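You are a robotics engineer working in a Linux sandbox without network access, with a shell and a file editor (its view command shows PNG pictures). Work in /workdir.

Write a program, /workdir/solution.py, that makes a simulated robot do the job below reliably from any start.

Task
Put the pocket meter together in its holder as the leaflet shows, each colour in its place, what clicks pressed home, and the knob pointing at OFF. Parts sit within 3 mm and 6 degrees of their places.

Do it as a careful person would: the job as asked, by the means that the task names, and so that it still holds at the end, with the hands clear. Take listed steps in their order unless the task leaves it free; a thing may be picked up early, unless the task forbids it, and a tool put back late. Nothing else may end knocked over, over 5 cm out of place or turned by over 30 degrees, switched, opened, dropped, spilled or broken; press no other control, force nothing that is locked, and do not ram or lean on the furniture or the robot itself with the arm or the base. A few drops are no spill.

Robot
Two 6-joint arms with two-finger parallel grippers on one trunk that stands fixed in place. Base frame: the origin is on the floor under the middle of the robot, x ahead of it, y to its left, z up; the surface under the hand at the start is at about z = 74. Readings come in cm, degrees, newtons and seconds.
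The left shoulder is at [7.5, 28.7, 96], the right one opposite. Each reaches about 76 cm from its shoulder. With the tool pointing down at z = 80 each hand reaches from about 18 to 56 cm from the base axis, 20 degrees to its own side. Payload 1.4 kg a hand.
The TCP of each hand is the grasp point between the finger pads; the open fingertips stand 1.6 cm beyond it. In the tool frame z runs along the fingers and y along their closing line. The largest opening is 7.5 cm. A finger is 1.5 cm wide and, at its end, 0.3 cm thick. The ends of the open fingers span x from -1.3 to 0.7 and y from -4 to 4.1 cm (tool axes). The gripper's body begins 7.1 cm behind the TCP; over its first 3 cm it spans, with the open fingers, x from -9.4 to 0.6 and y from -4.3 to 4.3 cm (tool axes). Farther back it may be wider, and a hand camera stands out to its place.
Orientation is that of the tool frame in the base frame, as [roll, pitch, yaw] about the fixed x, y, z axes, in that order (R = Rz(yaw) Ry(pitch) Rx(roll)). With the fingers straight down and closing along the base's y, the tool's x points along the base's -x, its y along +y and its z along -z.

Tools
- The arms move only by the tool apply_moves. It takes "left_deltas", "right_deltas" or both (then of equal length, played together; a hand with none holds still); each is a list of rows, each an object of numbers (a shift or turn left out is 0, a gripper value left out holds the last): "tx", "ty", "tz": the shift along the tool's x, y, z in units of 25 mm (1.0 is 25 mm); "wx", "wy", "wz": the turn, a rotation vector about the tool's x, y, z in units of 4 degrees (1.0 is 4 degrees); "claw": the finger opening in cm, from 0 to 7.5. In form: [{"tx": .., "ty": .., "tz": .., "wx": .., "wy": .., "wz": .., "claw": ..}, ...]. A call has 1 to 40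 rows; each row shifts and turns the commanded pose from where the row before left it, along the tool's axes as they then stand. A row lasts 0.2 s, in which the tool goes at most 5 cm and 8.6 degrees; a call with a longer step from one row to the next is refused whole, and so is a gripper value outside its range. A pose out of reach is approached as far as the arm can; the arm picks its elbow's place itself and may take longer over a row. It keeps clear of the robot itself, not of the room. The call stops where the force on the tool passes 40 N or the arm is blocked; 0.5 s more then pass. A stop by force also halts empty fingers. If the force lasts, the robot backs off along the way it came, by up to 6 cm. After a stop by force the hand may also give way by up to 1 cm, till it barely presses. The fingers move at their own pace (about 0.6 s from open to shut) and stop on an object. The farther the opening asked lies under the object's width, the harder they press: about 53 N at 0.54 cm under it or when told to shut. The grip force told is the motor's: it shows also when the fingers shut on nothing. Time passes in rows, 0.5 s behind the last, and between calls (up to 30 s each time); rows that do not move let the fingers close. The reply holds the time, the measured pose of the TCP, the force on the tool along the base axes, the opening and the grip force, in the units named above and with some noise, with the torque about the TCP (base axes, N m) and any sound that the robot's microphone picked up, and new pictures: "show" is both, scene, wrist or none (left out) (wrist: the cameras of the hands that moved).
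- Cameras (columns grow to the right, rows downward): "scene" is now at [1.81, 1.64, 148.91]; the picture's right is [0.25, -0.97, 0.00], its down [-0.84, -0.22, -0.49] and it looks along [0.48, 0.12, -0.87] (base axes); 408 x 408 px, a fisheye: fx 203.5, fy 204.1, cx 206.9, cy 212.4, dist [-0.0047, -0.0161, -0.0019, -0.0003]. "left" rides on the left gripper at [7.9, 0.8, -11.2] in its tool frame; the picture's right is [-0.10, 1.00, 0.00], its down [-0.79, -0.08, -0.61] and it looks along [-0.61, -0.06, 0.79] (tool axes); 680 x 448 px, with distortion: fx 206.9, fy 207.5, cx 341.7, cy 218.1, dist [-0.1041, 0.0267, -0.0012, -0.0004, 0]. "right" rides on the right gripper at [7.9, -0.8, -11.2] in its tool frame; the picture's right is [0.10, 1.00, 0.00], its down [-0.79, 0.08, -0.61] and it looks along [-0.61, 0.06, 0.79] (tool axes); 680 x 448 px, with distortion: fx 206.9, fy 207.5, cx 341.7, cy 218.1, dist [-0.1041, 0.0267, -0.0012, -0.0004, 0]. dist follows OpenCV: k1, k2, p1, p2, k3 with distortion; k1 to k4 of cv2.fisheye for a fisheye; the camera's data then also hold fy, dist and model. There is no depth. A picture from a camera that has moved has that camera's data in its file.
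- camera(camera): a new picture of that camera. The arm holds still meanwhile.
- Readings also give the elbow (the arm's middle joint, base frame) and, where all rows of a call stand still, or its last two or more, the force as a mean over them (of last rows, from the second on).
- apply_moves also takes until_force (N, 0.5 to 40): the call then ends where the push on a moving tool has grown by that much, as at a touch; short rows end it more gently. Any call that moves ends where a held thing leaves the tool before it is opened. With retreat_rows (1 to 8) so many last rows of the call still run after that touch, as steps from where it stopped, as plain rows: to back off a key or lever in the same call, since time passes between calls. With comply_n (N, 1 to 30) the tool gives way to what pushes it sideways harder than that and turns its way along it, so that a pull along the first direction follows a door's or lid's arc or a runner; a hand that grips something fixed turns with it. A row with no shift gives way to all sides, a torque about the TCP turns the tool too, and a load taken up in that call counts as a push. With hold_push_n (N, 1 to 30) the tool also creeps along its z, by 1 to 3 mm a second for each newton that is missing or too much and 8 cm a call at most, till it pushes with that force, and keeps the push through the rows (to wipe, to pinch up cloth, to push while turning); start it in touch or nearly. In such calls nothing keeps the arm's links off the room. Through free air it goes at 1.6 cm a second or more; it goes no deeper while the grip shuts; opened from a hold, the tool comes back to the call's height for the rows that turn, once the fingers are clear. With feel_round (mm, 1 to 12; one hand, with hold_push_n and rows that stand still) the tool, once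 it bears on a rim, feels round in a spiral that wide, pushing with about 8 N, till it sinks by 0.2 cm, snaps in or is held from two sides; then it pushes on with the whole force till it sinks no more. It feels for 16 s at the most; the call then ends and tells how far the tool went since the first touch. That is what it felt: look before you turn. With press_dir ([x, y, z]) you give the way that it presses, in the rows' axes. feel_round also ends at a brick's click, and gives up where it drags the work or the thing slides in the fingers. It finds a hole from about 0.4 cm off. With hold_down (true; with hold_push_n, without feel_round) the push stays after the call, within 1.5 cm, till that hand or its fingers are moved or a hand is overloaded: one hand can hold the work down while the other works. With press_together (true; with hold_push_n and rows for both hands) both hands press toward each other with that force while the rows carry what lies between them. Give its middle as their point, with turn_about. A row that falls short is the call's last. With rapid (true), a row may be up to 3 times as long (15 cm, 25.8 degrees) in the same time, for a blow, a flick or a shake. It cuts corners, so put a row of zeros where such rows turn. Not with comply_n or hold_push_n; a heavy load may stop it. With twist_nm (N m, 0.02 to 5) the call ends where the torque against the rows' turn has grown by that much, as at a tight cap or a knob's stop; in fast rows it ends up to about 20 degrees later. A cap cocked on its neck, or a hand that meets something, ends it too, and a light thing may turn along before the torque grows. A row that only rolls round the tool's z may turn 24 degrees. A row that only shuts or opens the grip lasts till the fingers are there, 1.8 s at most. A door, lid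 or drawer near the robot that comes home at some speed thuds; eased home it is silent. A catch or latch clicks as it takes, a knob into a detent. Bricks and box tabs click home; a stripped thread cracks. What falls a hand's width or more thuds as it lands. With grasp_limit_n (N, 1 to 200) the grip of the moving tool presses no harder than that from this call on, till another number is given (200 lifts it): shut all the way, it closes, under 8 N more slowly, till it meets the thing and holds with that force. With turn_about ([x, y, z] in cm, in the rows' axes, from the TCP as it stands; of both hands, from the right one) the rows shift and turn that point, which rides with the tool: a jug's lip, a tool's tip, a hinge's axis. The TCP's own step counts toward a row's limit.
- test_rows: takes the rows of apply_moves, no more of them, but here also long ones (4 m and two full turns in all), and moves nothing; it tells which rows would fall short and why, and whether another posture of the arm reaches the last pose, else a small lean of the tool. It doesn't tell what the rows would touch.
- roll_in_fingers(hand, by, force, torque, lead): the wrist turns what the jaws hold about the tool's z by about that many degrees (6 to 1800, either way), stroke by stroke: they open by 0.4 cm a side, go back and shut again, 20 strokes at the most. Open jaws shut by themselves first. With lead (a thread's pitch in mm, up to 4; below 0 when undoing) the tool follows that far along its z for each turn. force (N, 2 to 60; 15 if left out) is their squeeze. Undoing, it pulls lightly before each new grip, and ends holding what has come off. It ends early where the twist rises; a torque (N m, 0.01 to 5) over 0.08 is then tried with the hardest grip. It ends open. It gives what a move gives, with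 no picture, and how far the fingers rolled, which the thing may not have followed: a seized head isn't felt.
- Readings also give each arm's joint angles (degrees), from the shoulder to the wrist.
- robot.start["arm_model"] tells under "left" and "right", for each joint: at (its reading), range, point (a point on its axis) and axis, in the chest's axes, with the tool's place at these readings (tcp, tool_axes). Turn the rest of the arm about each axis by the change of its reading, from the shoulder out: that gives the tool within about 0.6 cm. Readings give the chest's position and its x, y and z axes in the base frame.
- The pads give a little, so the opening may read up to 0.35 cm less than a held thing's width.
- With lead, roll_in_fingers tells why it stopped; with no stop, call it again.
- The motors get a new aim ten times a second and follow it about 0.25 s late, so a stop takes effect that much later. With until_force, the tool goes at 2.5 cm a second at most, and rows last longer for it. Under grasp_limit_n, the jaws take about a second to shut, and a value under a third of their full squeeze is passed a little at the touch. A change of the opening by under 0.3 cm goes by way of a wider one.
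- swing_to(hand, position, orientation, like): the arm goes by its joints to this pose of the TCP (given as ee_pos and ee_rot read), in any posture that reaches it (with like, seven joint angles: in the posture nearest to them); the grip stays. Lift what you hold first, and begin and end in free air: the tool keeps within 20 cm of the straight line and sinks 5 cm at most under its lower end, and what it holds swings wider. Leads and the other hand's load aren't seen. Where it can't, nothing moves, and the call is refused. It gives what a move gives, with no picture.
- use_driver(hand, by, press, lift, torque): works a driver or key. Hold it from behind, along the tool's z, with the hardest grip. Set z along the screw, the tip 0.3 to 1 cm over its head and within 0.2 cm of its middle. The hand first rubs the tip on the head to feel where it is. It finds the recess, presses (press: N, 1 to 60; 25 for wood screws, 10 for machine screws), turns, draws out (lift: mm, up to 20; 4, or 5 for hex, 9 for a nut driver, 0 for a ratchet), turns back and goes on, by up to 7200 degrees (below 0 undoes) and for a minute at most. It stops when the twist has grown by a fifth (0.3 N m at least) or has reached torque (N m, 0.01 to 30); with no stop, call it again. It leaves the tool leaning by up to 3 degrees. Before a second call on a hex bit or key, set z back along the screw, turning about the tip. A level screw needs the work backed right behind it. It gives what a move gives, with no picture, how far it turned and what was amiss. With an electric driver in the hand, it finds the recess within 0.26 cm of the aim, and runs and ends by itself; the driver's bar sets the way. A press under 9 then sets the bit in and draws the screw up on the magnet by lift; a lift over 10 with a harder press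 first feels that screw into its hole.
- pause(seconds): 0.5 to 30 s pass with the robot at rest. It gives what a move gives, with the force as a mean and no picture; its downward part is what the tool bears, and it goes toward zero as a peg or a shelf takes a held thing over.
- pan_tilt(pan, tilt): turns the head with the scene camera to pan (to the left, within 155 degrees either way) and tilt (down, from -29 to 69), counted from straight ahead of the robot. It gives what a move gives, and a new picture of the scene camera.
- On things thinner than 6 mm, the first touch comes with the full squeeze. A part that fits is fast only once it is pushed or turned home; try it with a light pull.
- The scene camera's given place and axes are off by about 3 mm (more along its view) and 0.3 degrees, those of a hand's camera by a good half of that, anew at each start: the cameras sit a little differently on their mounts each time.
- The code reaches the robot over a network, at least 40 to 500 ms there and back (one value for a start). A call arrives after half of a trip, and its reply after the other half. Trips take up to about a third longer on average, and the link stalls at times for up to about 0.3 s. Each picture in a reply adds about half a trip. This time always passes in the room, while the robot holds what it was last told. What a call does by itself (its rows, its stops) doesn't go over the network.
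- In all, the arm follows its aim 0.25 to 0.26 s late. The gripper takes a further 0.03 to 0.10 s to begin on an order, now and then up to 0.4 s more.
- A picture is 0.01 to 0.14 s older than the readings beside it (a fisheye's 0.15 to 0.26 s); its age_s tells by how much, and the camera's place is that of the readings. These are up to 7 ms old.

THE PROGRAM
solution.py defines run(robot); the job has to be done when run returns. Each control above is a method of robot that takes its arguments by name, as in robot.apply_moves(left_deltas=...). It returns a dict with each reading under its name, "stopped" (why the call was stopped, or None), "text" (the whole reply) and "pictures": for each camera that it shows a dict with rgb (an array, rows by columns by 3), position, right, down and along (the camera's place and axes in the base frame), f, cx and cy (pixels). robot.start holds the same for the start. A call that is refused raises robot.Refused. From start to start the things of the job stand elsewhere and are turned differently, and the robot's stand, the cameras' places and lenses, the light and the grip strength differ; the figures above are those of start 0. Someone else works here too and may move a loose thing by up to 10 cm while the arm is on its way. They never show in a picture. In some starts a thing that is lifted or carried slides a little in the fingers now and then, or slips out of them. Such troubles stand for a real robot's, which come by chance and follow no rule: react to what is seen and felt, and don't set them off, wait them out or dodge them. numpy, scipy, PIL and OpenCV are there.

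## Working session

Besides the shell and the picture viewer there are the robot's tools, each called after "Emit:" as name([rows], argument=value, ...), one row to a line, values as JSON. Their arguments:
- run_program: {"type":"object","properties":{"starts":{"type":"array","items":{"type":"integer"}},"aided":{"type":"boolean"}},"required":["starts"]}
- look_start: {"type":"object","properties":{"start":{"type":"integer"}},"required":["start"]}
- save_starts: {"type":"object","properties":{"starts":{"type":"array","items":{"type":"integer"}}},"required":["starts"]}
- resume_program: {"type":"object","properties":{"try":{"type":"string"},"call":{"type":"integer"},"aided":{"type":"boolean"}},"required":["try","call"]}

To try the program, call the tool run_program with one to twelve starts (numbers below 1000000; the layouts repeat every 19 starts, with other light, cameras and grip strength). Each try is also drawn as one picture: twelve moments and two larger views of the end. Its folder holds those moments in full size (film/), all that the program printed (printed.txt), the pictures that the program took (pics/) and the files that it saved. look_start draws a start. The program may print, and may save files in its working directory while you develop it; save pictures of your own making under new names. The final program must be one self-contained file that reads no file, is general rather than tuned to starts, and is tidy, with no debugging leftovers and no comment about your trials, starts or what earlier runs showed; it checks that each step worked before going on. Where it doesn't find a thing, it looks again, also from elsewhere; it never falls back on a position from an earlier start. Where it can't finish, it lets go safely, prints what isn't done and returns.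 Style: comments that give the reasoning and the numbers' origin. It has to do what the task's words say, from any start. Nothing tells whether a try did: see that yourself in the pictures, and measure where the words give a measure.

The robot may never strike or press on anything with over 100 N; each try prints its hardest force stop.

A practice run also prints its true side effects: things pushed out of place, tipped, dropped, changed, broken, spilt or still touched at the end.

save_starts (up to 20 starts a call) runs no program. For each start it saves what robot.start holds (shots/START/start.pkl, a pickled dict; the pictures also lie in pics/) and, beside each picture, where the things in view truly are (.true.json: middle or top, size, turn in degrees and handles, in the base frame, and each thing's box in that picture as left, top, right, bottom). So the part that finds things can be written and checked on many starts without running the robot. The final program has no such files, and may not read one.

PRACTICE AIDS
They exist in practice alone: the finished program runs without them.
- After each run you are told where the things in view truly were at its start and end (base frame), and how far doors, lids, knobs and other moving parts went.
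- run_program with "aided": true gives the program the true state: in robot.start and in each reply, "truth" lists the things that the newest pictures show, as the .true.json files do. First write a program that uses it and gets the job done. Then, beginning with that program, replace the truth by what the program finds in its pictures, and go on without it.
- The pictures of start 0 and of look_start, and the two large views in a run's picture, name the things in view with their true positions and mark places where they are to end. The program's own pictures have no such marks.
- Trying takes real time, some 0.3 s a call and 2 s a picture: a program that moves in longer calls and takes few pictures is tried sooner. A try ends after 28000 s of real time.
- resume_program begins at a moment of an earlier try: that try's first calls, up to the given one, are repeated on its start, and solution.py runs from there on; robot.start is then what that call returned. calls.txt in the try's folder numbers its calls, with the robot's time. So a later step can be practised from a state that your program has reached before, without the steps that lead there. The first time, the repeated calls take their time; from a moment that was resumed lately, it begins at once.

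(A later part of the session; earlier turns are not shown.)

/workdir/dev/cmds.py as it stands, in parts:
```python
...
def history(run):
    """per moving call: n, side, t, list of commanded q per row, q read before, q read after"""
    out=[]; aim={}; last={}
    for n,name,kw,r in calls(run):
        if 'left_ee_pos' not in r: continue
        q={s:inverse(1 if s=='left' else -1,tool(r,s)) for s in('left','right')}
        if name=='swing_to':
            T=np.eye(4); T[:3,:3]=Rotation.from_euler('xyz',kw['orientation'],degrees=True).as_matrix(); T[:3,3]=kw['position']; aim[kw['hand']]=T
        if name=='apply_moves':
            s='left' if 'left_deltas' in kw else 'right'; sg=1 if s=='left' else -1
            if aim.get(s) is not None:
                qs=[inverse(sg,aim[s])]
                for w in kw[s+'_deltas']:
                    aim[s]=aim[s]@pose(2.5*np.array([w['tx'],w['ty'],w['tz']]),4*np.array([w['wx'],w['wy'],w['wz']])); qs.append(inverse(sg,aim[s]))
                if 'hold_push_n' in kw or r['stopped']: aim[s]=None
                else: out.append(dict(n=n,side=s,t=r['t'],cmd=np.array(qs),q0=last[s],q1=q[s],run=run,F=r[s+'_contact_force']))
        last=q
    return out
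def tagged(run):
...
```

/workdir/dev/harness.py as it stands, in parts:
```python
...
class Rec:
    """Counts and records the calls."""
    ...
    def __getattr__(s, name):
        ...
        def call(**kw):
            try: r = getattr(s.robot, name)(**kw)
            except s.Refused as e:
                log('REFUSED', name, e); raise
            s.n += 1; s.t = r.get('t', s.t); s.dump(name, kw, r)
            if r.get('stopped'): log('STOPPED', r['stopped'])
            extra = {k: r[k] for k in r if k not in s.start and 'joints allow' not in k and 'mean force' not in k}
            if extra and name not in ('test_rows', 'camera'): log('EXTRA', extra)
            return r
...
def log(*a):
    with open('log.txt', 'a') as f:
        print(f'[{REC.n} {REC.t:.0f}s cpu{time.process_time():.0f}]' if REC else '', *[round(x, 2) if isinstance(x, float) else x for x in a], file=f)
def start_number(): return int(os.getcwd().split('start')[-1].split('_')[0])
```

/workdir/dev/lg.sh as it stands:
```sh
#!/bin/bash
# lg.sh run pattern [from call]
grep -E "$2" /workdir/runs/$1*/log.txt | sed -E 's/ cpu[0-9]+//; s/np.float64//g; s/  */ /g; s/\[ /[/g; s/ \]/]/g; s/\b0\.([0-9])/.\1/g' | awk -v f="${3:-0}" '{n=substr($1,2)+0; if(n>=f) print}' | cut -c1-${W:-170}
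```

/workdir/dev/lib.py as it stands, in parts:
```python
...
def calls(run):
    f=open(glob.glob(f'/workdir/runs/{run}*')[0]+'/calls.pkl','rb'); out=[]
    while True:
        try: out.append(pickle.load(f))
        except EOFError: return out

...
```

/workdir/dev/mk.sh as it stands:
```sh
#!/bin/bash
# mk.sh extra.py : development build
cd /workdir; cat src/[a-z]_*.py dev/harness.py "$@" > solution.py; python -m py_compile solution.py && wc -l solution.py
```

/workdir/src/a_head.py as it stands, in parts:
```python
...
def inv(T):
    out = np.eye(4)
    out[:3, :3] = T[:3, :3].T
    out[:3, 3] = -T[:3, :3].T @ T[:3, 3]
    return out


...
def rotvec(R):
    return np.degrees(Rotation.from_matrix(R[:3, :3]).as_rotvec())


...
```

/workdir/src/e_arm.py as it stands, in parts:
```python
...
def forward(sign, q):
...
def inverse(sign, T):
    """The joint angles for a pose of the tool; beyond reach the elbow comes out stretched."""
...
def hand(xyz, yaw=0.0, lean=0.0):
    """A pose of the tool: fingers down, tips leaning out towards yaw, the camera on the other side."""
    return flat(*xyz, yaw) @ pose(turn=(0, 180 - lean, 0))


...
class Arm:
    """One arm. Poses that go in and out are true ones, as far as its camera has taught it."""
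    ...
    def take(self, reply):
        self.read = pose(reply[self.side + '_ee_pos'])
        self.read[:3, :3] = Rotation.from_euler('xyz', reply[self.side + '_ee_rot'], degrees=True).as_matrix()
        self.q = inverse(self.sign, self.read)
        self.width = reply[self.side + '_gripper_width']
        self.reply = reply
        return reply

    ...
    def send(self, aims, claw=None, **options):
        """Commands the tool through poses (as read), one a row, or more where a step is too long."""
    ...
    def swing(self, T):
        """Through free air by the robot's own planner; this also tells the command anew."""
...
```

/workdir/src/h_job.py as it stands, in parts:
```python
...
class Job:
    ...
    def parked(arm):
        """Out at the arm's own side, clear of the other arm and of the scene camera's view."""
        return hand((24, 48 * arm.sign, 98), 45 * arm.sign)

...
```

```bash
cd /workdir; cat dev/lib.py; cat dev/colours.py | head -40; ls shots | tr '\n' ' '; ls runs
```

```text
import glob, pickle, json, sys
for f in sorted(glob.glob('/workdir/src/[a-z]_*.py')): exec(compile(open(f).read(), f, 'exec'))
np.set_printoptions(suppress=True, linewidth=200, precision=3)
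from PIL import Image, ImageDraw
def loadpic(path):
    p = json.load(open(path[:-4] + '.json')); p['rgb'] = np.array(Image.open(path).convert('RGB')); return p
def render(view, bodies, crop=None, ss=1):
    h, w = view.rgb.shape[:2]; l, t, r, b = crop or (0, 0, w, h)
    u, v = np.meshgrid(l + (np.arange((r - l) * ss) + .5) / ss - .5, t + (np.arange((b - t) * ss) + .5) / ss - .5)
    c = cast(bodies, view.T[:3, 3], view.rays(np.stack([u, v], -1)))[1]
    return np.nan_to_num(c).reshape(*u.shape, 3).clip(0, 255).astype(np.uint8)
def overlay(view, bodies, indices, crop=None, sc=3, spacing=2.5):
    h, w = view.rgb.shape[:2]; l, t, r, b = crop or (0, 0, w, h)
    im = cv2.warpAffine(view.rgb.astype(np.uint8), np.array([[sc, 0, (.5 - l) * sc - .5], [0, sc, (.5 - t) * sc - .5]]), ((r - l) * sc, (b - t) * sc), flags=cv2.INTER_CUBIC)
    for i in indices:
        tr = Trace(view, bodies, i); tr.measure(bodies[i][1], 2); m = tr.misses(bodies[i][1])
        for p, wt, mm in zip(tr.pixels, tr.weight, m):
            q = ((p - [l, t] + .5) * sc - .5) * 16
            cv2.circle(im, (int(q[0]), int(q[1])), 14, (0, 255, 0) if wt > .3 and abs(mm) < .6 else (255, 255, 0) if wt > .3 else (255, 0, 0), -1, cv2.LINE_AA, 4)
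    return im[::-1, ::-1] if not view.fisheye else im
def sheet(ims, cols, path='/tmp/a.png', labels=None):
    w = max(i.shape[1] for i in ims); h = max(i.shape[0] for i in ims)
    W = Image.new('RGB', (w * cols, h * ((len(ims) + cols - 1) // cols)))
    for k, im in enumerate(ims):
        W.paste(Image.fromarray(np.ascontiguousarray(im)), ((k % cols) * w, (k // cols) * h))
        if labels: ImageDraw.Draw(W).text(((k % cols) * w + 3, (k // cols) * h + 3), str(labels[k]), fill='yellow')
    W.save(path)
def ortho(view, T, xr, yr, z, ppc=60, grid=True):
    """top view of plane z in frame T: X up, Y left"""
    xs = np.arange(xr[1], xr[0], -1 / ppc); ys = np.arange(yr[1], yr[0], -1 / ppc)
    Y, X = np.meshgrid(ys, xs)
    px = view.project(apply(T, np.stack([X, Y, np.full_like(X, z)], -1)))
    im = cv2.remap(view.rgb, px.astype(np.float32), None, cv2.INTER_CUBIC).clip(0, 255).astype(np.uint8)
    if grid:
        for x in range(int(np.ceil(xr[0])), int(xr[1]) + 1):
            for y in range(int(np.ceil(yr[0])), int(yr[1]) + 1):
                cv2.drawMarker(im, (int(round((yr[1] - y) * ppc)), int(round((xr[1] - x) * ppc))), (0, 255, 255) if x and y else (255, 0, 0), cv2.MARKER_CROSS, 7)
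    return im
def tool(r,side):
    T=np.eye(4); T[:3,:3]=Rotation.from_euler('xyz',r[side+'_ee_rot'],degrees=True).as_matrix(); T[:3,3]=r[side+'_ee_pos']; return T
def handbodies(T,w): return [(SHAPES[s],T@flat(0,s*w/2,0)) for s in SIDES]+[(SHAPES['palm'],T)]
def mount_of(r,side):
    v=View(r['pictures'][side]); v.T=inv(tool(r,side))@v.T
    b=handbodies(np.eye(4),r[side+'_gripper_width'])+[(SHAPES['table'],pose((-20,-15,12),(180,0,0)))]
    fit_view(v,b,[0,1],(.2,.2,.2,.2,.2,.2),rounds=((6,4),(3,2,2)),spacing=2)
    return v.T
NAMES={'meter board':'board','display block':'display','switch rotor':'rotor','block battery':'battery','meter front shell':'front shell','range knob':'knob','black socket collar':'black collar','red socket collar':'red collar','parts board':'mat','meter back shell':'holder'}
def truth_poses(things):
    out={}
    for t in things:
        n=NAMES.get(t['name'],t['name'])
        if n in SHAPES: out[n]=flat(*t['centre'][:2],74 if n in('mat','holder') else t['foot_top_z'][0],t['yaw']+90)
    return out
def start_truth(st):
    out={}
    for c in ('left','right','scene'): out.update(truth_poses(json.load(open(f'/workdir/shots/{st%19}/pics/000_{c}.true.json'))['things']))
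    return out

def calls(run):
    f=open(glob.glob(f'/workdir/runs/{run}*')[0]+'/calls.pkl','rb'); out=[]
    while True:
        try: out.append(pickle.load(f))
        except EOFError: return out

def log(*a): print(*[round(x,2) if isinstance(x,float) else x for x in a])
def pictures(run):
    """call number -> (camera, picture) of a run"""
    d=glob.glob(f'/workdir/runs/{run}*')[0]; fs=[f for f in sorted(glob.glob(d+'/pics/*.png')) if '/000_' not in f]; out={}; k=0
    for n,name,kw,r in calls(run)[1:]:
        for c in (r.get('pictures') or {}):
            assert fs[k].endswith(c+'.png'); out[n]=(c,loadpic(fs[k])); k+=1
    return out
exec(open('/workdir/dev/lib.py').read())
from scipy.ndimage import minimum_filter, maximum_filter
def colour_stats(items):
    acc={}
    for v,things in items:
        u,w=np.meshgrid(np.arange(20,660,1.5),np.arange(10,440,1.5)); px=np.stack([u,w],-1)
        d,c,wh=cast(bodies_of(things)+v.riding(),v.T[:3,3],v.rays(px)); c=np.nan_to_num(c).reshape(*u.shape,3); wh=wh.reshape(u.shape); d=d.reshape(u.shape)
        key=c@[1,1.7,2.9]; ok=(maximum_filter(key,3)-minimum_filter(key,3)<25)&v.shows(px)&(d<32)
        seen=v.sample(v.rgb,px)
        for i,t in enumerate(things):
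            cols=np.unique([s.colour for s in t.shape.solids],axis=0)
            for col in cols:
                for sh in (1,.6):
                    m=ok&(wh==i)&(np.abs(c-col*sh).max(-1)<1.5)
                    if m.sum()>4: acc.setdefault((t.name,tuple(col.round().astype(int).tolist()),sh),[]).append(np.median(seen[m],axis=0)/sh)
    for k,x in sorted(acc.items(),key=lambda e:str(e[0])):
        if len(x)>=3: print(k,len(x),np.median(x,axis=0).round().astype(int).tolist(),'sd',np.std(x,axis=0).round().astype(int).tolist())
if __name__=='__main__':
    poses,th=pickle.load(open('/workdir/dev/fit004.pkl','rb')); r0=pickle.load(open('/workdir/shots/3/start.pkl','rb'))
    things=[Thing(k,T) for k,(T,_) in th.items() if k in SHAPES]; items=[]
    class Rb: start=r0
    A={s:Arm(Rb,s) for s in ('left','right')}
    for f,T in list(poses.items())[::2]:
        if int(f.split('/')[-1][:3])>=74: continue
        v=View(loadpic(f)); v.T=T; a=A['left' if 'left' in f else 'right']; v.riders=[(s,inv(a.mount)@X) for s,X in a.bodies()]
        mat=[t for t in things if t.name=='mat'][0]; px=v.project(apply(mat.T,[(x,y,.8) for x in range(-10,11) for y in range(-8,9)])); px=px[v.shows(px)]
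        wh=cast(bodies_of(things)+v.riding(),v.T[:3,3],v.rays(px))[2] if len(px) else np.zeros(0); px=px[wh==things.index(mat)]
        if len(px)<40: continue
        v.rgb=(v.rgb/np.median(v.sample(v.rgb,px[None])[0],axis=0)*np.array([144,146,142])).astype(np.float32); items.append((v,things))
    colour_stats(items)
0 1 10 11 12 13 14 15 16 17 18 2 3 4 5 6 7 8 9 002_start7
003_start7
004_start3
005_start7
006_start6
007_start3
007_start6
008_start22
008_start3
008_start41
008_start60
008_start79
009_start79
010_start100
010_start101
010_start95
010_start96
010_start97
010_start98
010_start99
011_start95
012_start100
012_start101
012_start102
012_start103
012_start104
012_start96
012_start97
012_start98
012_start99
013_start114
013_start95
014_start19
015_start20
015_start21
015_start24
015_start25
015_start26
015_start33
```

```bash
cd /workdir; W=200 dev/lg.sh 015_start33 'PLAN|STOP|hop|over|^.{0,25} (in|rest|press|felt)|SEAT|EXTRA|shut|down' 95 | head -90
```

```text
[99 263s] SEAT white fuse True .72 96 [.04 -.02 .24 .18 -.51 1.67]
[99 263s] PLAN orange fuse True ('left', (6.9), 'yaw', 182, 0, 'lean', 8, 1.0, -.12, array([40.2, 6.9, 77.7]))
[102 278s] hop left [62.42 34.37 104.73 43.59 84.7 -110.14] [.13 -.23 .8 -.72 -.56 -.09] [-.08 2.02 .59 -2.24 -.33 -.74]
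[104 282s] hop left [62.5 33.2 105.14 43.98 84.25 -110.23] [.3 .7 .45 -1.29 -.07 .24] [.06 2.33 .79 -2.5 -.36 -.63]
[105 286s] hop left [62.74 33.22 104.72 43.76 84.66 -109.73] [.06 .69 .87 -1.07 -.48 -.26] [.08 2.5 1.1 -2.5 -.53 -.73]
[106 289s] hop left [62.38 32.79 104.49 44.98 84.12 -110.14] [.42 1.12 1.11 -2.29 .06 .14] [.2 2.5 1.43 -2.5 -.51 -.68]
[107 292s] hop left [62.67 32.15 104.24 45.96 84.58 -109.67] [.13 1.75 1.35 -3.27 -.4 -.33] [.24 2.5 1.77 -2.5 -.61 -.76]
[108 293s] EXTRA {'left hand out of reach, approached as far as the arm can': "row 1 (row 1: the arm would meet the robot's body; short by .6 cm and .0 degrees)"}
[108 293s] down [.17 .09 2.77]
[109 295s] down [.19 .07 .06]
[110 297s] shut .51 .6 26.3
[116 315s] hop left [32.43 32.27 93.57 42.13 90.35 38.58] [-.54 4.9 2.82 -7.21 .8 -.77] [-.09 2.5 2.5 -2.5 -.13 -1.23]
[117 315s] over .68 [-.46 -.51 4.38 -1.05 -.06 -.07]
[118 320s] hop left [32.18 32.29 94.22 42.53 90.84 38.31] [-.28 4.9 2.08 -7.47 .29 -.36] [-.21 2.5 2.5 -2.5 0. -1.39]
[118 320s] over .78 [-.77 .1 4.05 -.04 .57 .02]
[119 323s] hop left [32.05 32.21 94.35 42.26 90.86 38.16] [-.15 4.98 1.95 -7.19 .27 -.21] [-.27 2.5 2.5 -2.5 .1 -1.46]
[119 323s] over .69 [-.67 .16 4.05 -.12 .35 -0.]
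[120 326s] hop left [32.05 32.25 94.21 42.48 91.01 38.16] [-.15 4.94 2.09 -7.41 .12 -.21] [-.31 2.5 2.5 -2.5 .14 -1.53]
[120 326s] over .69 [-.66 .21 4.07 .08 .38 .03]
[121 330s] hop left [31.95 32.48 93.94 42.66 90.99 37.97] [-.05 4.71 2.36 -7.6 .14 -.02] [-.32 2.5 2.5 -2.5 .17 -1.53]
[121 330s] over .65 [-.59 .26 4.03 .16 .49 -.05]
[122 333s] in [-.62 .22 .51 -.01 .2 .02] [.5, -.1, 2.7] .51 False
[123 335s] press5 [-1.52 .82 -.17 1.4 2.06 .68] [2.3, -.2, 6.1] .51 False
[124 336s] press10 [-1.57 .86 -.26 1.49 2.08 .64] [2.6, -1.2, 11.9] .51 False
[125 338s] press15 [-1.7 .91 -.35 1.4 1.97 .63] [3.3, -1.2, 15.2] .51 False
[126 341s] rest [2.03 -1.35 2.51 -2.29 -3.42 .64] [-.2, -.7, -1.4] .48 False
[127 363s] EXTRA {'the left tool went since the first touch': [-.01, -.02, .01]}
[127 363s] felt 22s [3.97 -2.89 -1.95 -6.25 -9.04 .14] [-3.2, 2.0, 4.1] .48 False
[133 370s] SEAT orange fuse False .16 131 [-0. -.03 -.02 .22 .11 .51]
[133 370s] PLAN white button True ('left', (.1), 'yaw', 285, 330, 'lean', 8, 1.0, 0, array([50.2, 9.6, 78.2]))
[136 382s] hop left [67.9 63.32 55.38 54.98 90.19 -2.79] [.04 -1.13 -1.53 .05 -.11 1.12] [-.3 1.82 1.58 -2.47 .1 -.86]
[138 387s] hop left [67.75 63.58 54.59 53.81 90.26 -2.42] [.31 -1.09 -1.22 1.4 -.21 .88] [-.16 1.33 1.03 -1.84 .01 -.46]
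[139 390s] hop left [68.05 63.55 54.56 53.78 90.21 -2.03] [.02 -1.05 -1.19 1.43 -.16 .49] [-.15 .97 .62 -1.33 -.05 -.29]
[140 393s] hop left [68.06 63.67 54.25 54.26 90.18 -1.62] [0. -1.18 -.88 .95 -.13 .08] [-.15 .61 .35 -1.05 -.09 -.26]
[141 396s] hop left [68.08 63.05 53.98 54.37 89.94 -1.7] [-.02 -.55 -.61 .84 .1 .16] [-.16 .47 .2 -.84 -.06 -.22]
[142 398s] down [-.13 .22 .11]
[143 399s] down [-.13 .19 .08]
[144 401s] shut 1.01 1.08 27.1
[149 413s] hop left [25.82 58.03 58.55 54.82 90.45 1.01] [-.01 -.29 -.86 1.22 -.24 .02] [-.16 .3 -.31 -.11 -.2 -.21]
[150 413s] over .05 [.04 -.02 -.66 -.21 -.24 -.04]
[151 416s] in [.02 -.05 .02 -.17 -.15 -.04] [-2.3, 1.7, .9] 1.01 False
[152 417s] EXTRA {'heard': 'snap'}
[152 417s] press5 [.04 -.07 -.25 -.17 -.15 -.04] [2.1, -.4, 6.9] 1.01 True
[153 419s] rest [.37 -.2 .42 -.34 -.54 .06] [1.2, .4, -1.1] 1.01 True
[158 424s] SEAT white button True .85 81 [.08 .01 .51 1. -.59 -0.]
[158 424s] PLAN black button True ('left', (2.3), 'yaw', 300, 330, 'lean', 30, 1.0, 0, array([50.3, 7.1, 78.3]))
[161 434s] hop left [50.81 66.96 48.41 34.57 86.25 -2.5] [-.01 -.14 -.17 -.11 .05 .17] [-.17 .21 -.42 -.17 -.18 -.11]
[162 434s] PLAN black button True ('left', (1.0), 'yaw', 300, 330, 'lean', 24, 1.0, 0, array([50.3, 7.1, 78.3]))
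[165 445s] hop left [49.46 58.12 64.18 33.59 86.42 -3.96] [.14 -.18 -.19 .03 .22 -.02] [-.08 .11 -.53 -.16 -.05 -.12]
[167 449s] hop left [49.79 57.94 63.99 33.53 86.89 -3.74] [-.11 -.07 .1 -.08 -.26 -.12] [-.13 .07 -.49 -.19 -.16 -.17]
[168 451s] down [-.05 -.04 .15]
[169 452s] down [-.06 -.02 .02]
[170 454s] shut .99 1.08 29.5
[175 464s] hop left [28.05 43.64 84.54 25.83 89.76 3.82] [-.02 -0. -.11 .18 .06 -.02] [-.15 .07 -.56 -.09 -.13 -.19]
[176 464s] over .07 [.02 -.07 -.01 -.27 .01 -.09]
[177 467s] in [.08 -.08 0. .02 .21 0.] [-.1, -.5, 2.2] .99 False
[178 469s] EXTRA {'heard': 'snap'}
[178 469s] press5 [-.07 -.02 -.21 .18 .4 -.03] [-.2, .4, 6.9] .99 True
[179 471s] rest [-.04 -.02 -.1 0. .27 -.01] [.2, .4, -1.1] .99 True
[184 476s] SEAT black button True .86 54 [-.01 -.03 -.04 .88 .43 0.]
[184 476s] PLAN rotor True ('left', (.1), 'yaw', 315, 330, 'lean', 8, 1.0, 0, array([44.3, 8.4, 77.3]))
[187 486s] hop left [46.14 46.46 84.82 40.25 90.81 6.76] [0. -.24 -.05 .08 -.07 -.08] [-.14 -.07 -.58 -.04 -.17 -.23]
[189 491s] hop left [46.2 46.35 84.48 40.59 90.63 6.82] [.06 -.14 .28 -.27 .06 -.02] [-.12 -.14 -.46 -.16 -.14 -.24]
[190 493s] down [-.03 .05 .04]
[190 493s] down [-.03 .05 .04]
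[191 494s] shut 1.48 1.55 22.0
[196 505s] hop left [30.8 45.57 80.49 44.16 91.73 5.92] [-.02 -.17 .08 -.05 -.04 .06] [-.13 -.24 -.41 -.19 -.16 -.2]
[197 505s] over .07 [-.06 -.04 -.09 .05 .09 -.25]
[198 508s] in [.06 -.04 .14 .06 -.13 -.23] [-1.5, 2.1, 1.7] 1.48 False
[199 510s] press5 [-.06 -0. -.16 .33 -.03 -.3] [-.9, .8, 7.0] 1.48 False
[200 512s] press10 [-.1 .01 -.27 .28 .1 -.31] [1.7, .0, 12.0] 1.48 False
[201 513s] press15 [-.1 .04 -.33 .42 .14 -.29] [2.3, -.1, 17.3] 1.48 False
[202 516s] rest [.12 -.05 0. .16 -.19 -.29] [-1.6, 1.5, -1.2] 1.48 False
[203 535s] EXTRA {'the left tool went since the first touch': [-.01, -.01, .0]}
[203 535s] felt 19s [.25 -.41 -.23 -.12 -2.89 .01] [-4.1, 4.2, 7.5] 1.48 False
[209 541s] SEAT rotor False .79 204 [.15 0. .16 .74 .3 -0.]
[209 541s] PLAN display True ('left', (.6), 'yaw', 268, 0, 'lean', 8, 1.0, 0, array([48.1, 8.3, 77.2]))
[212 551s] hop left [54.34 60.21 57.2 55.11 85.91 -31.85] [.07 .39 -.44 .35 .16 .15] [-.09 -0. -.67 .02 -.07 -.12]
[214 554s] down [.28 .09 -.26]
[214 554s] down [.28 .09 -.26]
[215 555s] shut 4.32 4.4 22.3
[220 568s] hop left [27.08 54.68 66.09 50.97 94.37 32.6] [.09 -.49 .04 .11 .11 .17] [-.03 -.3 -.65 .08 -0. -.01]
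[221 568s] over .12 [-.05 .1 -.34 .08 .34 -.17]
[222 573s] hop left [27.15 53.67 66.51 50.79 94.49 32.99] [.04 .55 -.39 .28 .01 -.13] [-.02 -.05 -.82 .21 0. -.07]
[222 573s] over .09 [.08 -.02 .28 -.23 -.4 .16]
[223 575s] in [.09 -.03 .36 .05 -.26 .11] [-3.5, 1.6, 4.6] 4.32 False
[224 577s] press5 [.08 -.02 .25 .16 -.35 .15] [.1, .1, 9.7] 4.32 False
[225 578s] press10 [.05 .02 .14 .35 -.33 .1] [-.6, .3, 15.4] 4.32 False
[226 580s] press15 [-.07 .03 -.12 .52 -.11 .05] [-.1, .0, 17.4] 4.32 False
[227 582s] rest [.02 -.02 .18 .23 -.28 .13] [-.7, .0, .6] 4.32 False
```

```bash
cd /workdir; export OMP_NUM_THREADS=1 OPENBLAS_NUM_THREADS=1; cat > /tmp/t.py <<'E'
exec(open('/workdir/dev/lib.py').read())
cs=calls('015_start33')
st=cs[0][3]
for n,name,kw,r in cs[98:130]:
    ex={k:r[k] for k in r if k not in st and 'mean force' not in k}
    print(n,name,len(kw.get('left_deltas',[])),r.get('left_ee_pos'),r.get('left_elbow'),str(ex)[:330])
# all distinct extra keys in run 015
import collections,re
C=collections.Counter()
for d in glob.glob('/workdir/runs/015*'):
    for n,name,kw,r in calls(d.split('/')[-1]):
        for k in r:
            if k not in st: C[(k,re.sub(r'[-\d.]+','#',str(r[k]))[:150] if 'mean' not in k else '')]+=1
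for k,v in C.most_common(): print(v,k)
E
python /tmp/t.py
```

```text
98 apply_moves 2 [39.82, 8.52, 83.45] [20.77, 21.23, 117.54] {"left joints allow a turn about the tool's z of": [160.0, -80.0]}
99 camera 0 None None {'taken': ''}
100 apply_moves 38 [25.93, -2.7, 85.01] [12.74, 17.32, 119.55] {"left joints allow a turn about the tool's z of": [0.0, -240.0]}
101 camera 0 None None {'taken': ''}
102 apply_moves 12 [25.81, -2.36, 78.82] [14.02, 14.88, 117.75] {"left joints allow a turn about the tool's z of": [0.0, 0.0]}
103 camera 0 None None {'taken': ''}
104 apply_moves 12 [25.6, -2.36, 79.37] [13.64, 15.54, 118.39] {"left joints allow a turn about the tool's z of": [0.0, 0.0]}
105 apply_moves 12 [25.74, -2.68, 79.54] [13.52, 15.35, 118.05] {"left joints allow a turn about the tool's z of": [0.0, 0.0]}
106 apply_moves 12 [25.69, -2.45, 79.86] [13.56, 15.81, 118.37] {"left joints allow a turn about the tool's z of": [0.0, 0.0]}
107 apply_moves 12 [25.61, -2.38, 80.36] [13.66, 15.64, 118.17] {"left joints allow a turn about the tool's z of": [0.0, 0.0]}
108 apply_moves 8 [25.6, -2.38, 80.35] [13.66, 15.64, 118.17] {'left hand out of reach, approached as far as the arm can': "row 1 (row 1: the arm would meet the robot's body; short by 0.6 cm and 0.0 degrees)", "left joints allow a turn about the tool's z of": [0.0, 0.0]}
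109 apply_moves 8 [25.68, -2.38, 77.63] [13.97, 14.57, 117.29] {"left joints allow a turn about the tool's z of": [0.0, 0.0]}
110 apply_moves 1 [25.77, -2.39, 77.63] [13.97, 14.57, 117.29] {"left joints allow a turn about the tool's z of": [0.0, -230.0]}
111 camera 0 None None {'taken': ''}
112 apply_moves 4 [26.71, -4.29, 81.51] [13.7, 15.82, 118.27] {"left joints allow a turn about the tool's z of": [0.0, -230.0]}
113 apply_moves 40 [40.15, 5.62, 89.56] [18.02, 22.39, 119.31] {"left joints allow a turn about the tool's z of": [160.0, -70.0]}
114 apply_moves 1 [40.18, 5.64, 89.56] [18.02, 22.39, 119.31] {"left joints allow a turn about the tool's z of": [160.0, -80.0]}
115 camera 0 None None {'taken': ''}
116 apply_moves 12 [39.29, 5.72, 84.61] [19.38, 21.37, 118.51] {"left joints allow a turn about the tool's z of": [160.0, -80.0]}
117 camera 0 None None {'taken': ''}
118 apply_moves 13 [39.0, 6.3, 84.28] [19.38, 21.37, 118.51] {"left joints allow a turn about the tool's z of": [160.0, -80.0]}
119 apply_moves 13 [39.1, 6.36, 84.28] [19.5, 21.56, 118.15] {"left joints allow a turn about the tool's z of": [160.0, -80.0]}
120 apply_moves 13 [39.11, 6.41, 84.3] [19.5, 21.56, 118.15] {"left joints allow a turn about the tool's z of": [160.0, -80.0]}
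121 apply_moves 13 [39.18, 6.46, 84.26] [19.71, 21.59, 118.34] {"left joints allow a turn about the tool's z of": [160.0, -80.0]}
122 apply_moves 12 [39.14, 6.42, 79.94] [21.02, 20.71, 117.24] {"left joints allow a turn about the tool's z of": [160.0, -80.0]}
123 apply_moves 5 [38.28, 7.0, 79.26] [21.44, 20.55, 117.17] {"left joints allow a turn about the tool's z of": [160.0, -80.0]}
124 apply_moves 5 [38.23, 7.04, 79.16] [21.17, 20.46, 116.76] {"left joints allow a turn about the tool's z of": [160.0, -80.0]}
125 apply_moves 5 [38.1, 7.1, 79.07] [21.13, 20.52, 117.02] {"left joints allow a turn about the tool's z of": [160.0, -80.0]}
126 apply_moves 8 [41.69, 4.8, 82.08] [20.96, 20.48, 117.35] {"left joints allow a turn about the tool's z of": [160.0, -80.0]}
127 apply_moves 2 [43.5, 3.54, 77.54] [22.36, 19.67, 115.81] {"left joints allow a turn about the tool's z of": [160.0, -80.0], 'the left tool went since the first touch': [-0.01, -0.02, 0.01]}
128 camera 0 None None {'taken': ''}
129 apply_moves 1 [43.57, 3.16, 77.67] [22.36, 19.67, 115.81] {"left joints allow a turn about the tool's z of": [160.0, -80.0]}
927 ("left joints allow a turn about the tool's z of", '[#, #]')
563 ('taken', '')
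491 ('left_mean force', '')
491 ('right_mean force', '')
435 ("right joints allow a turn about the tool's z of", '[#, #]')
39 ('heard', 'snap')
22 ('the left tool went since the first touch', '[#, #, #]')
7 ('the right tool went since the first touch', '[#, #, #]')
3 ('heard', 'pop')
2 ('left hand out of reach, approached as far as the arm can', "row # (row #: the arm would meet the robot's body; short by # cm and # degrees)")
1 ('stopped in row 2 (left hand)', 'the held thing left the tool; the commanded pose is now the measured one')
```

```bash
cd /workdir; export OMP_NUM_THREADS=1 OPENBLAS_NUM_THREADS=1; grep -B3 -A2 "pop" runs/015*/log.txt | cut -c1-150 | head -30; cat > /tmp/t.py <<'E'
exec(open('/workdir/dev/cmds.py').read())
np.set_printoptions(precision=2)
for run in ('015_start20','015_start25'):
  h=tagged(run)
  for a,c in zip(h,h[1:]):
    if ('down' in c['tags']) and 'hop' in a['tags']:
        print(c['side'][0],c['q0'][1:4].round(0),'lag0',(c['cmd'][0]-c['q0'])[1:4],'dcmd',(c['cmd'][-1]-c['cmd'][0])[1:4],'dq',(c['q1']-c['q0'])[1:4],'lag1',(c['cmd'][-1]-c['q1'])[1:4])
E
python /tmp/t.py
```

```text
runs/015_start20/log.txt-[341 888s cpu147]   in [ 0.06 -0.09  0.05 -0.16 -0.27  0.05] [0.9, -0.1, 0.9] 1.44 False
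runs/015_start20/log.txt-[342 890s cpu147] EXTRA {'heard': 'snap'}
runs/015_start20/log.txt-[342 890s cpu147]   press5 [ 0.   -0.03 -0.19 -0.06 -0.16 -0.03] [1.0, 0.2, 6.1] 1.44 True
runs/015_start20/log.txt:[343 891s cpu147] EXTRA {'heard': 'pop'}
runs/015_start20/log.txt-[343 891s cpu147]   rest [ 0.07 -0.03 -0.12 -0.05 -0.23  0.08] [0.3, 0.8, -0.4] 1.44 True
runs/015_start20/log.txt-[344 891s cpu148] look left doubt 1.04 score 0.86 off [ 0.03 -0.07  0.03 -0.07  0.01 -0.04] {}
--
runs/015_start21/log.txt-[149 347s cpu83]   in [-0.05  0.02 -0.    0.16  0.1  -0.06] [-0.7, 0.2, 3.0] 1.01 False
runs/015_start21/log.txt-[150 348s cpu83] EXTRA {'heard': 'snap'}
runs/015_start21/log.txt-[150 348s cpu83]   press5 [-0.1   0.03 -0.18  0.3   0.19 -0.01] [1.3, 0.3, 7.3] 1.01 True
runs/015_start21/log.txt:[151 350s cpu83] EXTRA {'heard': 'pop'}
runs/015_start21/log.txt-[151 350s cpu83]   rest [-0.08  0.06 -0.07  0.38  0.24  0.  ] [-1.5, 0.7, 0.0] 1.01 True
runs/015_start21/log.txt-[152 350s cpu84] look left doubt 1.02 score 0.72 off [ 0.12 -0.06 -0.   -0.06 -0.03 -0.13] {}
--
runs/015_start26/log.txt-[312 802s cpu154]   in [ 0.09 -0.02  0.09  0.16  0.01 -0.19] [1.5, 0.9, 0.6] 1.45 False
runs/015_start26/log.txt-[313 804s cpu154] EXTRA {'heard': 'snap'}
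runs/015_start26/log.txt-[313 804s cpu154]   press5 [ 0.02 -0.04 -0.15  0.16  0.01  0.  ] [-0.5, -0.6, 6.3] 1.45 True
runs/015_start26/log.txt:[314 805s cpu154] EXTRA {'heard': 'pop'}
runs/015_start26/log.txt-[314 805s cpu154]   rest [ 0.07 -0.   -0.06  0.31 -0.08 -0.07] [-1.2, -1.4, -0.1] 1.45 True
runs/015_start26/log.txt-[315 805s cpu155] look right doubt 1.07 score 0.8 off [-0.01  0.05  0.   -0.12  0.02 -0.01] {}
r [57. 66. 53.] lag0 [ 1.5   0.53 -0.57] dcmd [ 0.83  0.65 -1.54] dq [ 0.63  0.73 -1.56] lag1 [ 1.71  0.45 -0.55]
r [45. 88. 42.] lag0 [ 1.62  0.34 -0.34] dcmd [ 1.5   0.59 -1.9 ] dq [ 1.69  0.01 -1.26] lag1 [ 1.43  0.92 -0.98]
l [ 28. 116.  28.] lag0 [ 1.19  0.61 -0.58] dcmd [ 1.41  0.56 -2.08] dq [ 1.69  0.46 -1.96] lag1 [ 0.9   0.71 -0.7 ]
r [ 26. 120.  29.] lag0 [ 1.07  0.7  -0.61] dcmd [ 1.64  0.82 -2.43] dq [ 1.61  1.18 -2.86] lag1 [ 1.1   0.34 -0.18]
r [ 25. 121.  28.] lag0 [ 1.19  0.29 -0.25] dcmd [ 1.96  0.6  -2.45] dq [ 1.99  0.64 -2.42] lag1 [ 1.16  0.25 -0.28]
l [47. 83. 44.] lag0 [ 1.54  0.56 -0.61] dcmd [ 1.43  0.5  -1.72] dq [ 1.66  0.48 -1.77] lag1 [ 1.32  0.59 -0.57]
l [64. 52. 39.] lag0 [ 1.76  0.18 -0.48] dcmd [ 1.05  0.47 -1.45] dq [ 0.7   0.93 -1.5 ] lag1 [ 2.11 -0.28 -0.44]
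l [66. 48. 50.] lag0 [ 1.33  1.07 -0.94] dcmd [ 0.7   1.28 -1.92] dq [ 0.38  1.62 -1.89] lag1 [ 1.65  0.73 -0.96]
r [ 31. 113.  21.] lag0 [ 0.89  0.58 -0.56] dcmd [ 0.9   0.61 -1.79] dq [ 0.89  0.46 -1.75] lag1 [ 0.9   0.74 -0.6 ]
r [ 38. 100.  27.] lag0 [ 1.39  0.44 -0.47] dcmd [ 1.25  0.56 -1.87] dq [ 1.29  0.53 -1.82] lag1 [ 1.35  0.47 -0.52]
l [ 27. 119.  25.] lag0 [ 1.07  0.27 -0.6 ] dcmd [ 1.29  0.51 -1.94] dq [ 1.18  0.72 -2.  ] lag1 [ 1.18  0.06 -0.54]
r [ 17. 133.  16.] lag0 [ 0.83  0.38 -0.44] dcmd [ 0.86  0.75 -1.98] dq [ 0.54  0.87 -1.95] lag1 [ 1.15  0.25 -0.47]
r [ 34. 109.  31.] lag0 [ 1.16  0.75 -0.77] dcmd [ 1.5   0.62 -2.11] dq [ 1.28  0.89 -2.18] lag1 [ 1.37  0.48 -0.7 ]
l [59. 62. 43.] lag0 [ 1.67  0.2  -0.58] dcmd [ 0.74  0.58 -1.41] dq [ 1.22 -0.12 -0.99] lag1 [ 1.19  0.89 -1.  ]
l [60. 58. 50.] lag0 [ 2.   -0.05  0.01] dcmd [ 1.    0.82 -1.79] dq [ 1.08  0.65 -1.59] lag1 [ 1.92  0.11 -0.19]
l [ 26. 119.  27.] lag0 [ 1.34  0.55 -0.44] dcmd [ 1.64  0.7  -2.33] dq [ 1.8   0.86 -2.43] lag1 [ 1.19  0.4  -0.34]
l [45. 86. 43.] lag0 [ 1.64  0.5  -0.35] dcmd [ 1.41  0.82 -2.13] dq [ 1.69  0.71 -2.03] lag1 [ 1.36  0.61 -0.45]
l [39. 97. 38.] lag0 [ 1.33  0.51 -0.32] dcmd [ 1.27  0.68 -1.99] dq [ 1.18  0.68 -1.98] lag1 [ 1.42  0.5  -0.32]
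l [65. 48. 57.] lag0 [ 1.42  0.26 -0.17] dcmd [ 0.77  1.14 -1.9 ] dq [ 0.69  1.96 -2.35] lag1 [ 1.51 -0.56  0.29]
l [57. 65. 40.] lag0 [ 1.64  0.2  -0.03] dcmd [ 1.1   0.52 -1.53] dq [ 0.9   0.75 -1.54] lag1 [ 1.85 -0.03 -0.02]
l [59. 61. 43.] lag0 [ 1.56 -0.19  0.03] dcmd [ 0.74  0.54 -1.36] dq [ 0.53  0.99 -1.61] lag1 [ 1.77 -0.64  0.28]
r [45. 91. 17.] lag0 [ 1.6   0.64 -0.59] dcmd [ 1.48  0.41 -1.86] dq [ 1.66  0.24 -1.68] lag1 [ 1.42  0.81 -0.77]
l [ 29. 115.  27.] lag0 [ 1.26  0.53 -0.35] dcmd [ 1.74  0.6  -2.26] dq [ 1.84  0.42 -2.03] lag1 [ 1.17  0.71 -0.58]
r [ 37. 103.  20.] lag0 [ 1.37  0.48 -0.23] dcmd [ 1.11  0.27 -1.35] dq [ 1.35  0.14 -1.09] lag1 [ 1.13  0.61 -0.49]
l [45. 88. 38.] lag0 [ 1.59  0.22 -0.17] dcmd [ 1.54  0.41 -1.75] dq [ 1.83  0.22 -1.65] lag1 [ 1.29  0.42 -0.27]
l [58. 64. 49.] lag0 [ 1.33  0.45 -0.36] dcmd [ 0.84  0.47 -1.36] dq [ 0.96  0.11 -1.26] lag1 [ 1.21  0.81 -0.47]
```

```bash
cd /workdir; export OMP_NUM_THREADS=1 OPENBLAS_NUM_THREADS=1; cat > /tmp/t.py <<'E'
exec(open('/workdir/dev/cmds.py').read())
np.set_printoptions(precision=2)
cs={n:r for n,name,kw,r in calls('015_start20')}
h=tagged('015_start20')
D=[]
for c in h:
    r=cs[c['n']]; j=np.delete(r[c['side']+'_joint angles'],2); D.append(j-c['q1'])
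    if 60<c['n']<100: print(c['n'],c['side'][0],c['tags'][:1],len(c['cmd'])-1,j,'ik-j',c['q1']-j,'lag',c['cmd'][-1]-c['q1'])
print(np.std(D,0))
print(cs[80]['text'])
E
python /tmp/t.py
```

```text
61 r [] 2 [ 45.1  56.4  62.2  56.7  83.3 -43.1] ik-j [ 0.03  0.01 -0.04 -0.03  0.06  0.09] lag [ 0.16 -2.   -0.39  0.43  0.12  0.13]
63 r [] 30 [-45.    7.1  97.4  76.4  89.1   1.3] ik-j [ 0.04 -0.    0.04 -0.06 -0.02  0.04] lag [-0.26  1.08 -1.55  0.76  0.63  0.58]
64 l [] 20 [ 28.4  22.9 112.   37.2  86.8 -17.4] ik-j [ 0.06 -0.01  0.01 -0.   -0.02  0.03] lag [ 0.41  0.97 -0.88 -0.59 -0.59 -0.49]
66 l ['hop'] 12 [ 29.5  27.9 117.3  27.7  87.3 -16.4] ik-j [-0.05  0.   -0.01 -0.01 -0.04 -0.02] lag [ 0.28  1.19  0.2  -0.29  0.82  0.53]
68 l ['hop'] 11 [ 29.3  27.7 116.2  28.2  87.3 -16.5] ik-j [-0.01  0.03  0.07 -0.14 -0.08  0.06] lag [ 0.38  1.19  0.61 -0.58  0.73  0.35]
69 l ['down'] 4 [ 29.3  29.4 116.7  26.1  87.3 -16.5] ik-j [-0.01  0.02  0.03 -0.   -0.02  0.04] lag [ 0.36  0.9   0.71 -0.7   0.64  0.21]
70 l ['down'] 3 [ 29.3  29.4 116.7  26.1  87.3 -16.5] ik-j [ 0.    0.01  0.09 -0.04 -0.02  0.06] lag [ 0.34  1.01  0.69 -0.78  0.64  0.19]
71 l ['shut'] 1 [ 29.3  29.4 116.8  26.1  87.3 -16.4] ik-j [ 0.05  0.02 -0.03 -0.04 -0.01  0.01] lag [ 0.29  1.    0.7  -0.79  0.63  0.14]
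73 l [] 4 [ 29.3  27.3 115.7  28.9  87.3 -16.4] ik-j [ 0.03 -0.04  0.05 -0.08 -0.03  0.01] lag [ 0.34 -1.81 -0.96  1.29  0.66  0.19]
74 l [] 9 [35.3 52.5 60.3 59.6 90.5  7.1] ik-j [ 0.05  0.13 -0.14  0.11 -0.07 -0.01] lag [ 0.38  1.31 -1.09  0.48  0.55  0.39]
76 l ['hop'] 12 [35.3 55.3 65.6 51.7 90.1  6.9] ik-j [ 0.03 -0.02 -0.01 -0.01 -0.   -0.03] lag [ 0.37  1.24  0.71 -0.85  0.73  0.7 ]
78 l ['hop'] 12 [35.4 55.2 65.5 51.6 90.2  7.3] ik-j [ 0.03  0.14 -0.2   0.13  0.07 -0.04] lag [ 0.29  1.18  0.91 -1.01  0.48  0.55]
79 l ['in'] 4 [35.4 55.6 66.4 50.2 90.2  7.3] ik-j [-0.    0.03 -0.04 -0.03  0.01  0.03] lag [ 0.28  1.54  0.57 -0.87  0.43  0.45]
80 l ['press5'] 5 [35.4 55.9 66.3 50.1 90.2  7.3] ik-j [ 0.08  0.04 -0.01  0.05  0.08  0.01] lag [ 0.2   2.83  1.46 -1.16  0.52  0.33]
81 l ['press10'] 5 [35.5 56.  66.3 50.1 90.3  7.3] ik-j [-0.05 -0.    0.06 -0.09 -0.02 -0.01] lag [ 0.23  4.37  2.2  -1.34  0.68  0.21]
82 l ['press15'] 5 [35.5 56.2 66.3 50.1 90.3  7.3] ik-j [-0.   -0.08  0.1  -0.13  0.07  0.03] lag [ 0.18  5.85  2.98 -1.6   0.74  0.02]
83 l ['rest'] 7 [35.4 55.6 65.8 50.7 90.   7.3] ik-j [ 0.    0.07 -0.09  0.05  0.01  0.03] lag [ 0.28 -0.58 -0.43 -0.03 -0.63  0.39]
91 l [] 24 [-45.    5.6  99.1  74.8  89.5   1.3] ik-j [ 0.09 -0.02  0.01  0.    0.01  0.09] lag [-0.34  0.92 -1.3   0.87 -0.79 -0.5 ]
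92 r [] 18 [ 36.7  19.3 116.8  38.8  94.4  44.1] ik-j [ 0.02  0.01 -0.03  0.04 -0.01  0.  ] lag [ 0.49  1.25 -1.39 -0.52  0.85  0.34]
94 r ['hop'] 12 [ 37.3  25.9 120.1  28.8  94.4  44.3] ik-j [-0.02 -0.01  0.04 -0.05  0.   -0.06] lag [ 0.34  1.07  0.7  -0.61  0.82  0.28]
96 r ['down'] 5 [ 37.5  27.5 121.3  25.9  94.6  44.3] ik-j [ 0.02  0.01  0.02 -0.01  0.02 -0.02] lag [ 0.07  1.1   0.34 -0.18  0.68  0.2 ]
97 r ['shut'] 1 [ 37.5  27.9 121.3  25.8  94.5  44.3] ik-j [ 0.07  0.03 -0.06  0.11  0.05  0.07] lag [ 0.02  0.67  0.42 -0.2   0.74  0.11]
98 r [] 1 [ 37.4  27.9 121.3  25.9  94.4  44.3] ik-j [ 0.08 -0.03 -0.06 -0.01  0.08  0.06] lag [ 0.12  0.73  0.42 -0.18  0.81  0.11]
99 r ['PLAN'] 6 [ 37.5  24.5 119.8  30.5  94.5  44.3] ik-j [-0.03 -0.03 -0.07  0.02 -0.02  0.03] lag [ 0.14 -1.56 -1.    0.67  0.81  0.16]
[0.04 0.05 0.09 0.07 0.04 0.05]
t: 216.7
left_ee_pos: [43.72, 2.53, 78.4]
left_ee_rot: [-179.3, 7.6, 151.9]
left_contact_force: [-4.1, 4.6, 6.9]
left_wrist_torque: [-0.13, -0.04, 0.01]
left_gripper_width: 0.79
left_grip_force: 33.0
left_joint angles: [35.4, 55.9, 0.0, 66.3, 50.1, 90.2, 7.3]
left_elbow: [25.46, 16.29, 110.58]
right_ee_pos: [24.61, -48.18, 98.05]
right_ee_rot: [179.2, -0.6, 133.4]
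right_contact_force: [-1.3, 1.4, -0.6]
right_wrist_torque: [-0.01, -0.03, 0.04]
right_gripper_width: 3.58
right_grip_force: 0.0
right_joint angles: [-45.1, 7.5, 0.0, 96.6, 76.5, 89.2, 1.5]
right_elbow: [9.7, -33.56, 122.12]
left joints allow a turn about the tool's z of: [130.0, -110.0]
chest position: [-0.0, -0.01, 95.98]
chest axes: [[1.0, 0.0, 0.0001], [0.0, 1.0, 0.0], [-0.0001, 0.0, 1.0]]
head pan, tilt: [12.0, 60.1]
```

```bash
cd /workdir; cat dev/e9.py | head -30; cat > dev/e10.py <<'E'
def run(robot):
    global REC
    REC = robot = Rec(robot)
    try:
        L, R = Arm(robot, 'left'), Arm(robot, 'right')
        R.swing(Job.parked(R))
        T = hand((42, 10, 93), -30, 12)
        L.swing(T)
        q0 = inverse(1, L.aim)
        d = np.array([0.3, 0.3, 0.5, -0.6, 0.3, 0.3])
        def go(qs, tag):
            L.send([forward(1, q) for q in qs]); log(tag, qs[-1] - L.q)
        if start_number() == 3:
            for rep in range(2):
                go([q0 - 8 * d] * 2, 'back')
                for k in range(24): go([q0 + k * d], 'A')
            for k in range(10): go([q0 + 23 * d], 'still')
            for k in range(5):
                L.take(robot.pause(seconds=2)); log('pause', q0 + 23 * d - L.q)
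            go([q0 - 8 * d] * 2, 'back')
            for k in range(14): go([q0 + (k - 1 + (j + 1) / 8) * d for j in range(8)], 'C')
        else:
            def rows(a, b):
                s = inv(a) @ b
                return dict(zip(('tx', 'ty', 'tz', 'wx', 'wy', 'wz'), map(float, np.r_[s[:3, 3] / 2.5, rotvec(s) / 4])))
            for y in (-6, 6, 18):
                for yaw in (-150, -120, -90, -60, -30, 0, 30, 60, 90):
                    for lean in (-24, 0, 24):
                        a, b = hand((40, y, 77), yaw, lean), hand((16, y, 77), yaw, lean)
                        mid = hand((40, y, 85), yaw / 2 - 15, lean)
                        r = robot.test_rows(left_deltas=[rows(L.aim, mid), rows(mid, a), rows(a, b)])
                        log('T', y, yaw, lean, r['text'].replace('\n', ' | ')[:400])
    except Exception:
        log(traceback.format_exc()); print(traceback.format_exc()[-300:])
E
bash dev/mk.sh dev/e10.py
```

```text
def run(robot):
    global REC
    REC = robot = Rec(robot); rng = np.random.default_rng(start_number())
    L, R = Arm(robot, 'left'), Arm(robot, 'right')
    R.swing(hand((24, -48, 98), -45)); A = L
    T0 = hand((32, 0, 80), -10, 10) if start_number() == 95 else hand((52, 8, 83), 0, 22)
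    A.swing(raised(T0, 8)); out = {}
    lin = lambda n: [(1, 1), (1, 1)] + [(1 - k / n,) * 2 for k in range(1, n + 1)]
    ease = [(1, 1), (1, 1), (0.9, 0.6), (0.7, 0.25), (0.45, 0.05), (0.25, 0), (0.1, 0), (0, 0)]
    big = np.array([1.5, 2.5, 2.5, 3, 2, 2])
    for name, h, wind, shares, trail in (('A', 1.2, WIND_UP, ease, 1), ('lin1', 1.2, WIND_UP, lin(1), 0), ('lin2', 1.2, WIND_UP, lin(2), 0), ('big2', 2, big, lin(2), 0),
                                  ('big4', 2, big, lin(4), 0), ('big4t', 2, big, lin(4), 1), ('big8', 2, big, lin(8), 0), ('bigease', 3, big, ease, 1)):
        TRAILING[3:] = 0.7 * trail; res = []
        for i in range(8):
            T = pose(rng.uniform(-.2, .2, 3)) @ T0
            end = A.joints(T, DOWNWARD); descent = end - A.joints(raised(T, h), DOWNWARD)
            extra = DOWNWARD * np.maximum(wind - descent * DOWNWARD, 0)
            A.follow(A.line(A.place(A.goal), raised(T, h))[:-1] + [end - a * descent - b * extra for a, b in shares], still=3)
            e = np.r_[gap(A.read, forward(1, end))[:3], A.q - end]; before = A.read; q0 = A.q - A.goal
            A.glide((0, 0, -.4), (.5, .14)[i % 2], still=2)
            res.append(np.r_[e, gap(A.read, before)[:3], A.q - A.goal - q0])
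        res = np.array(res); out[name] = res
        log(name, 'mean', res.mean(0)[:9], '\n      sd', res.std(0)[:9], '\n      fast', res[::2].mean(0)[9:12], res[::2].std(0)[9:12], 'slow', res[1::2].mean(0)[9:12], res[1::2].std(0)[9:12])
    pickle.dump(out, open('hops.pkl', 'wb'))
1537 solution.py
```

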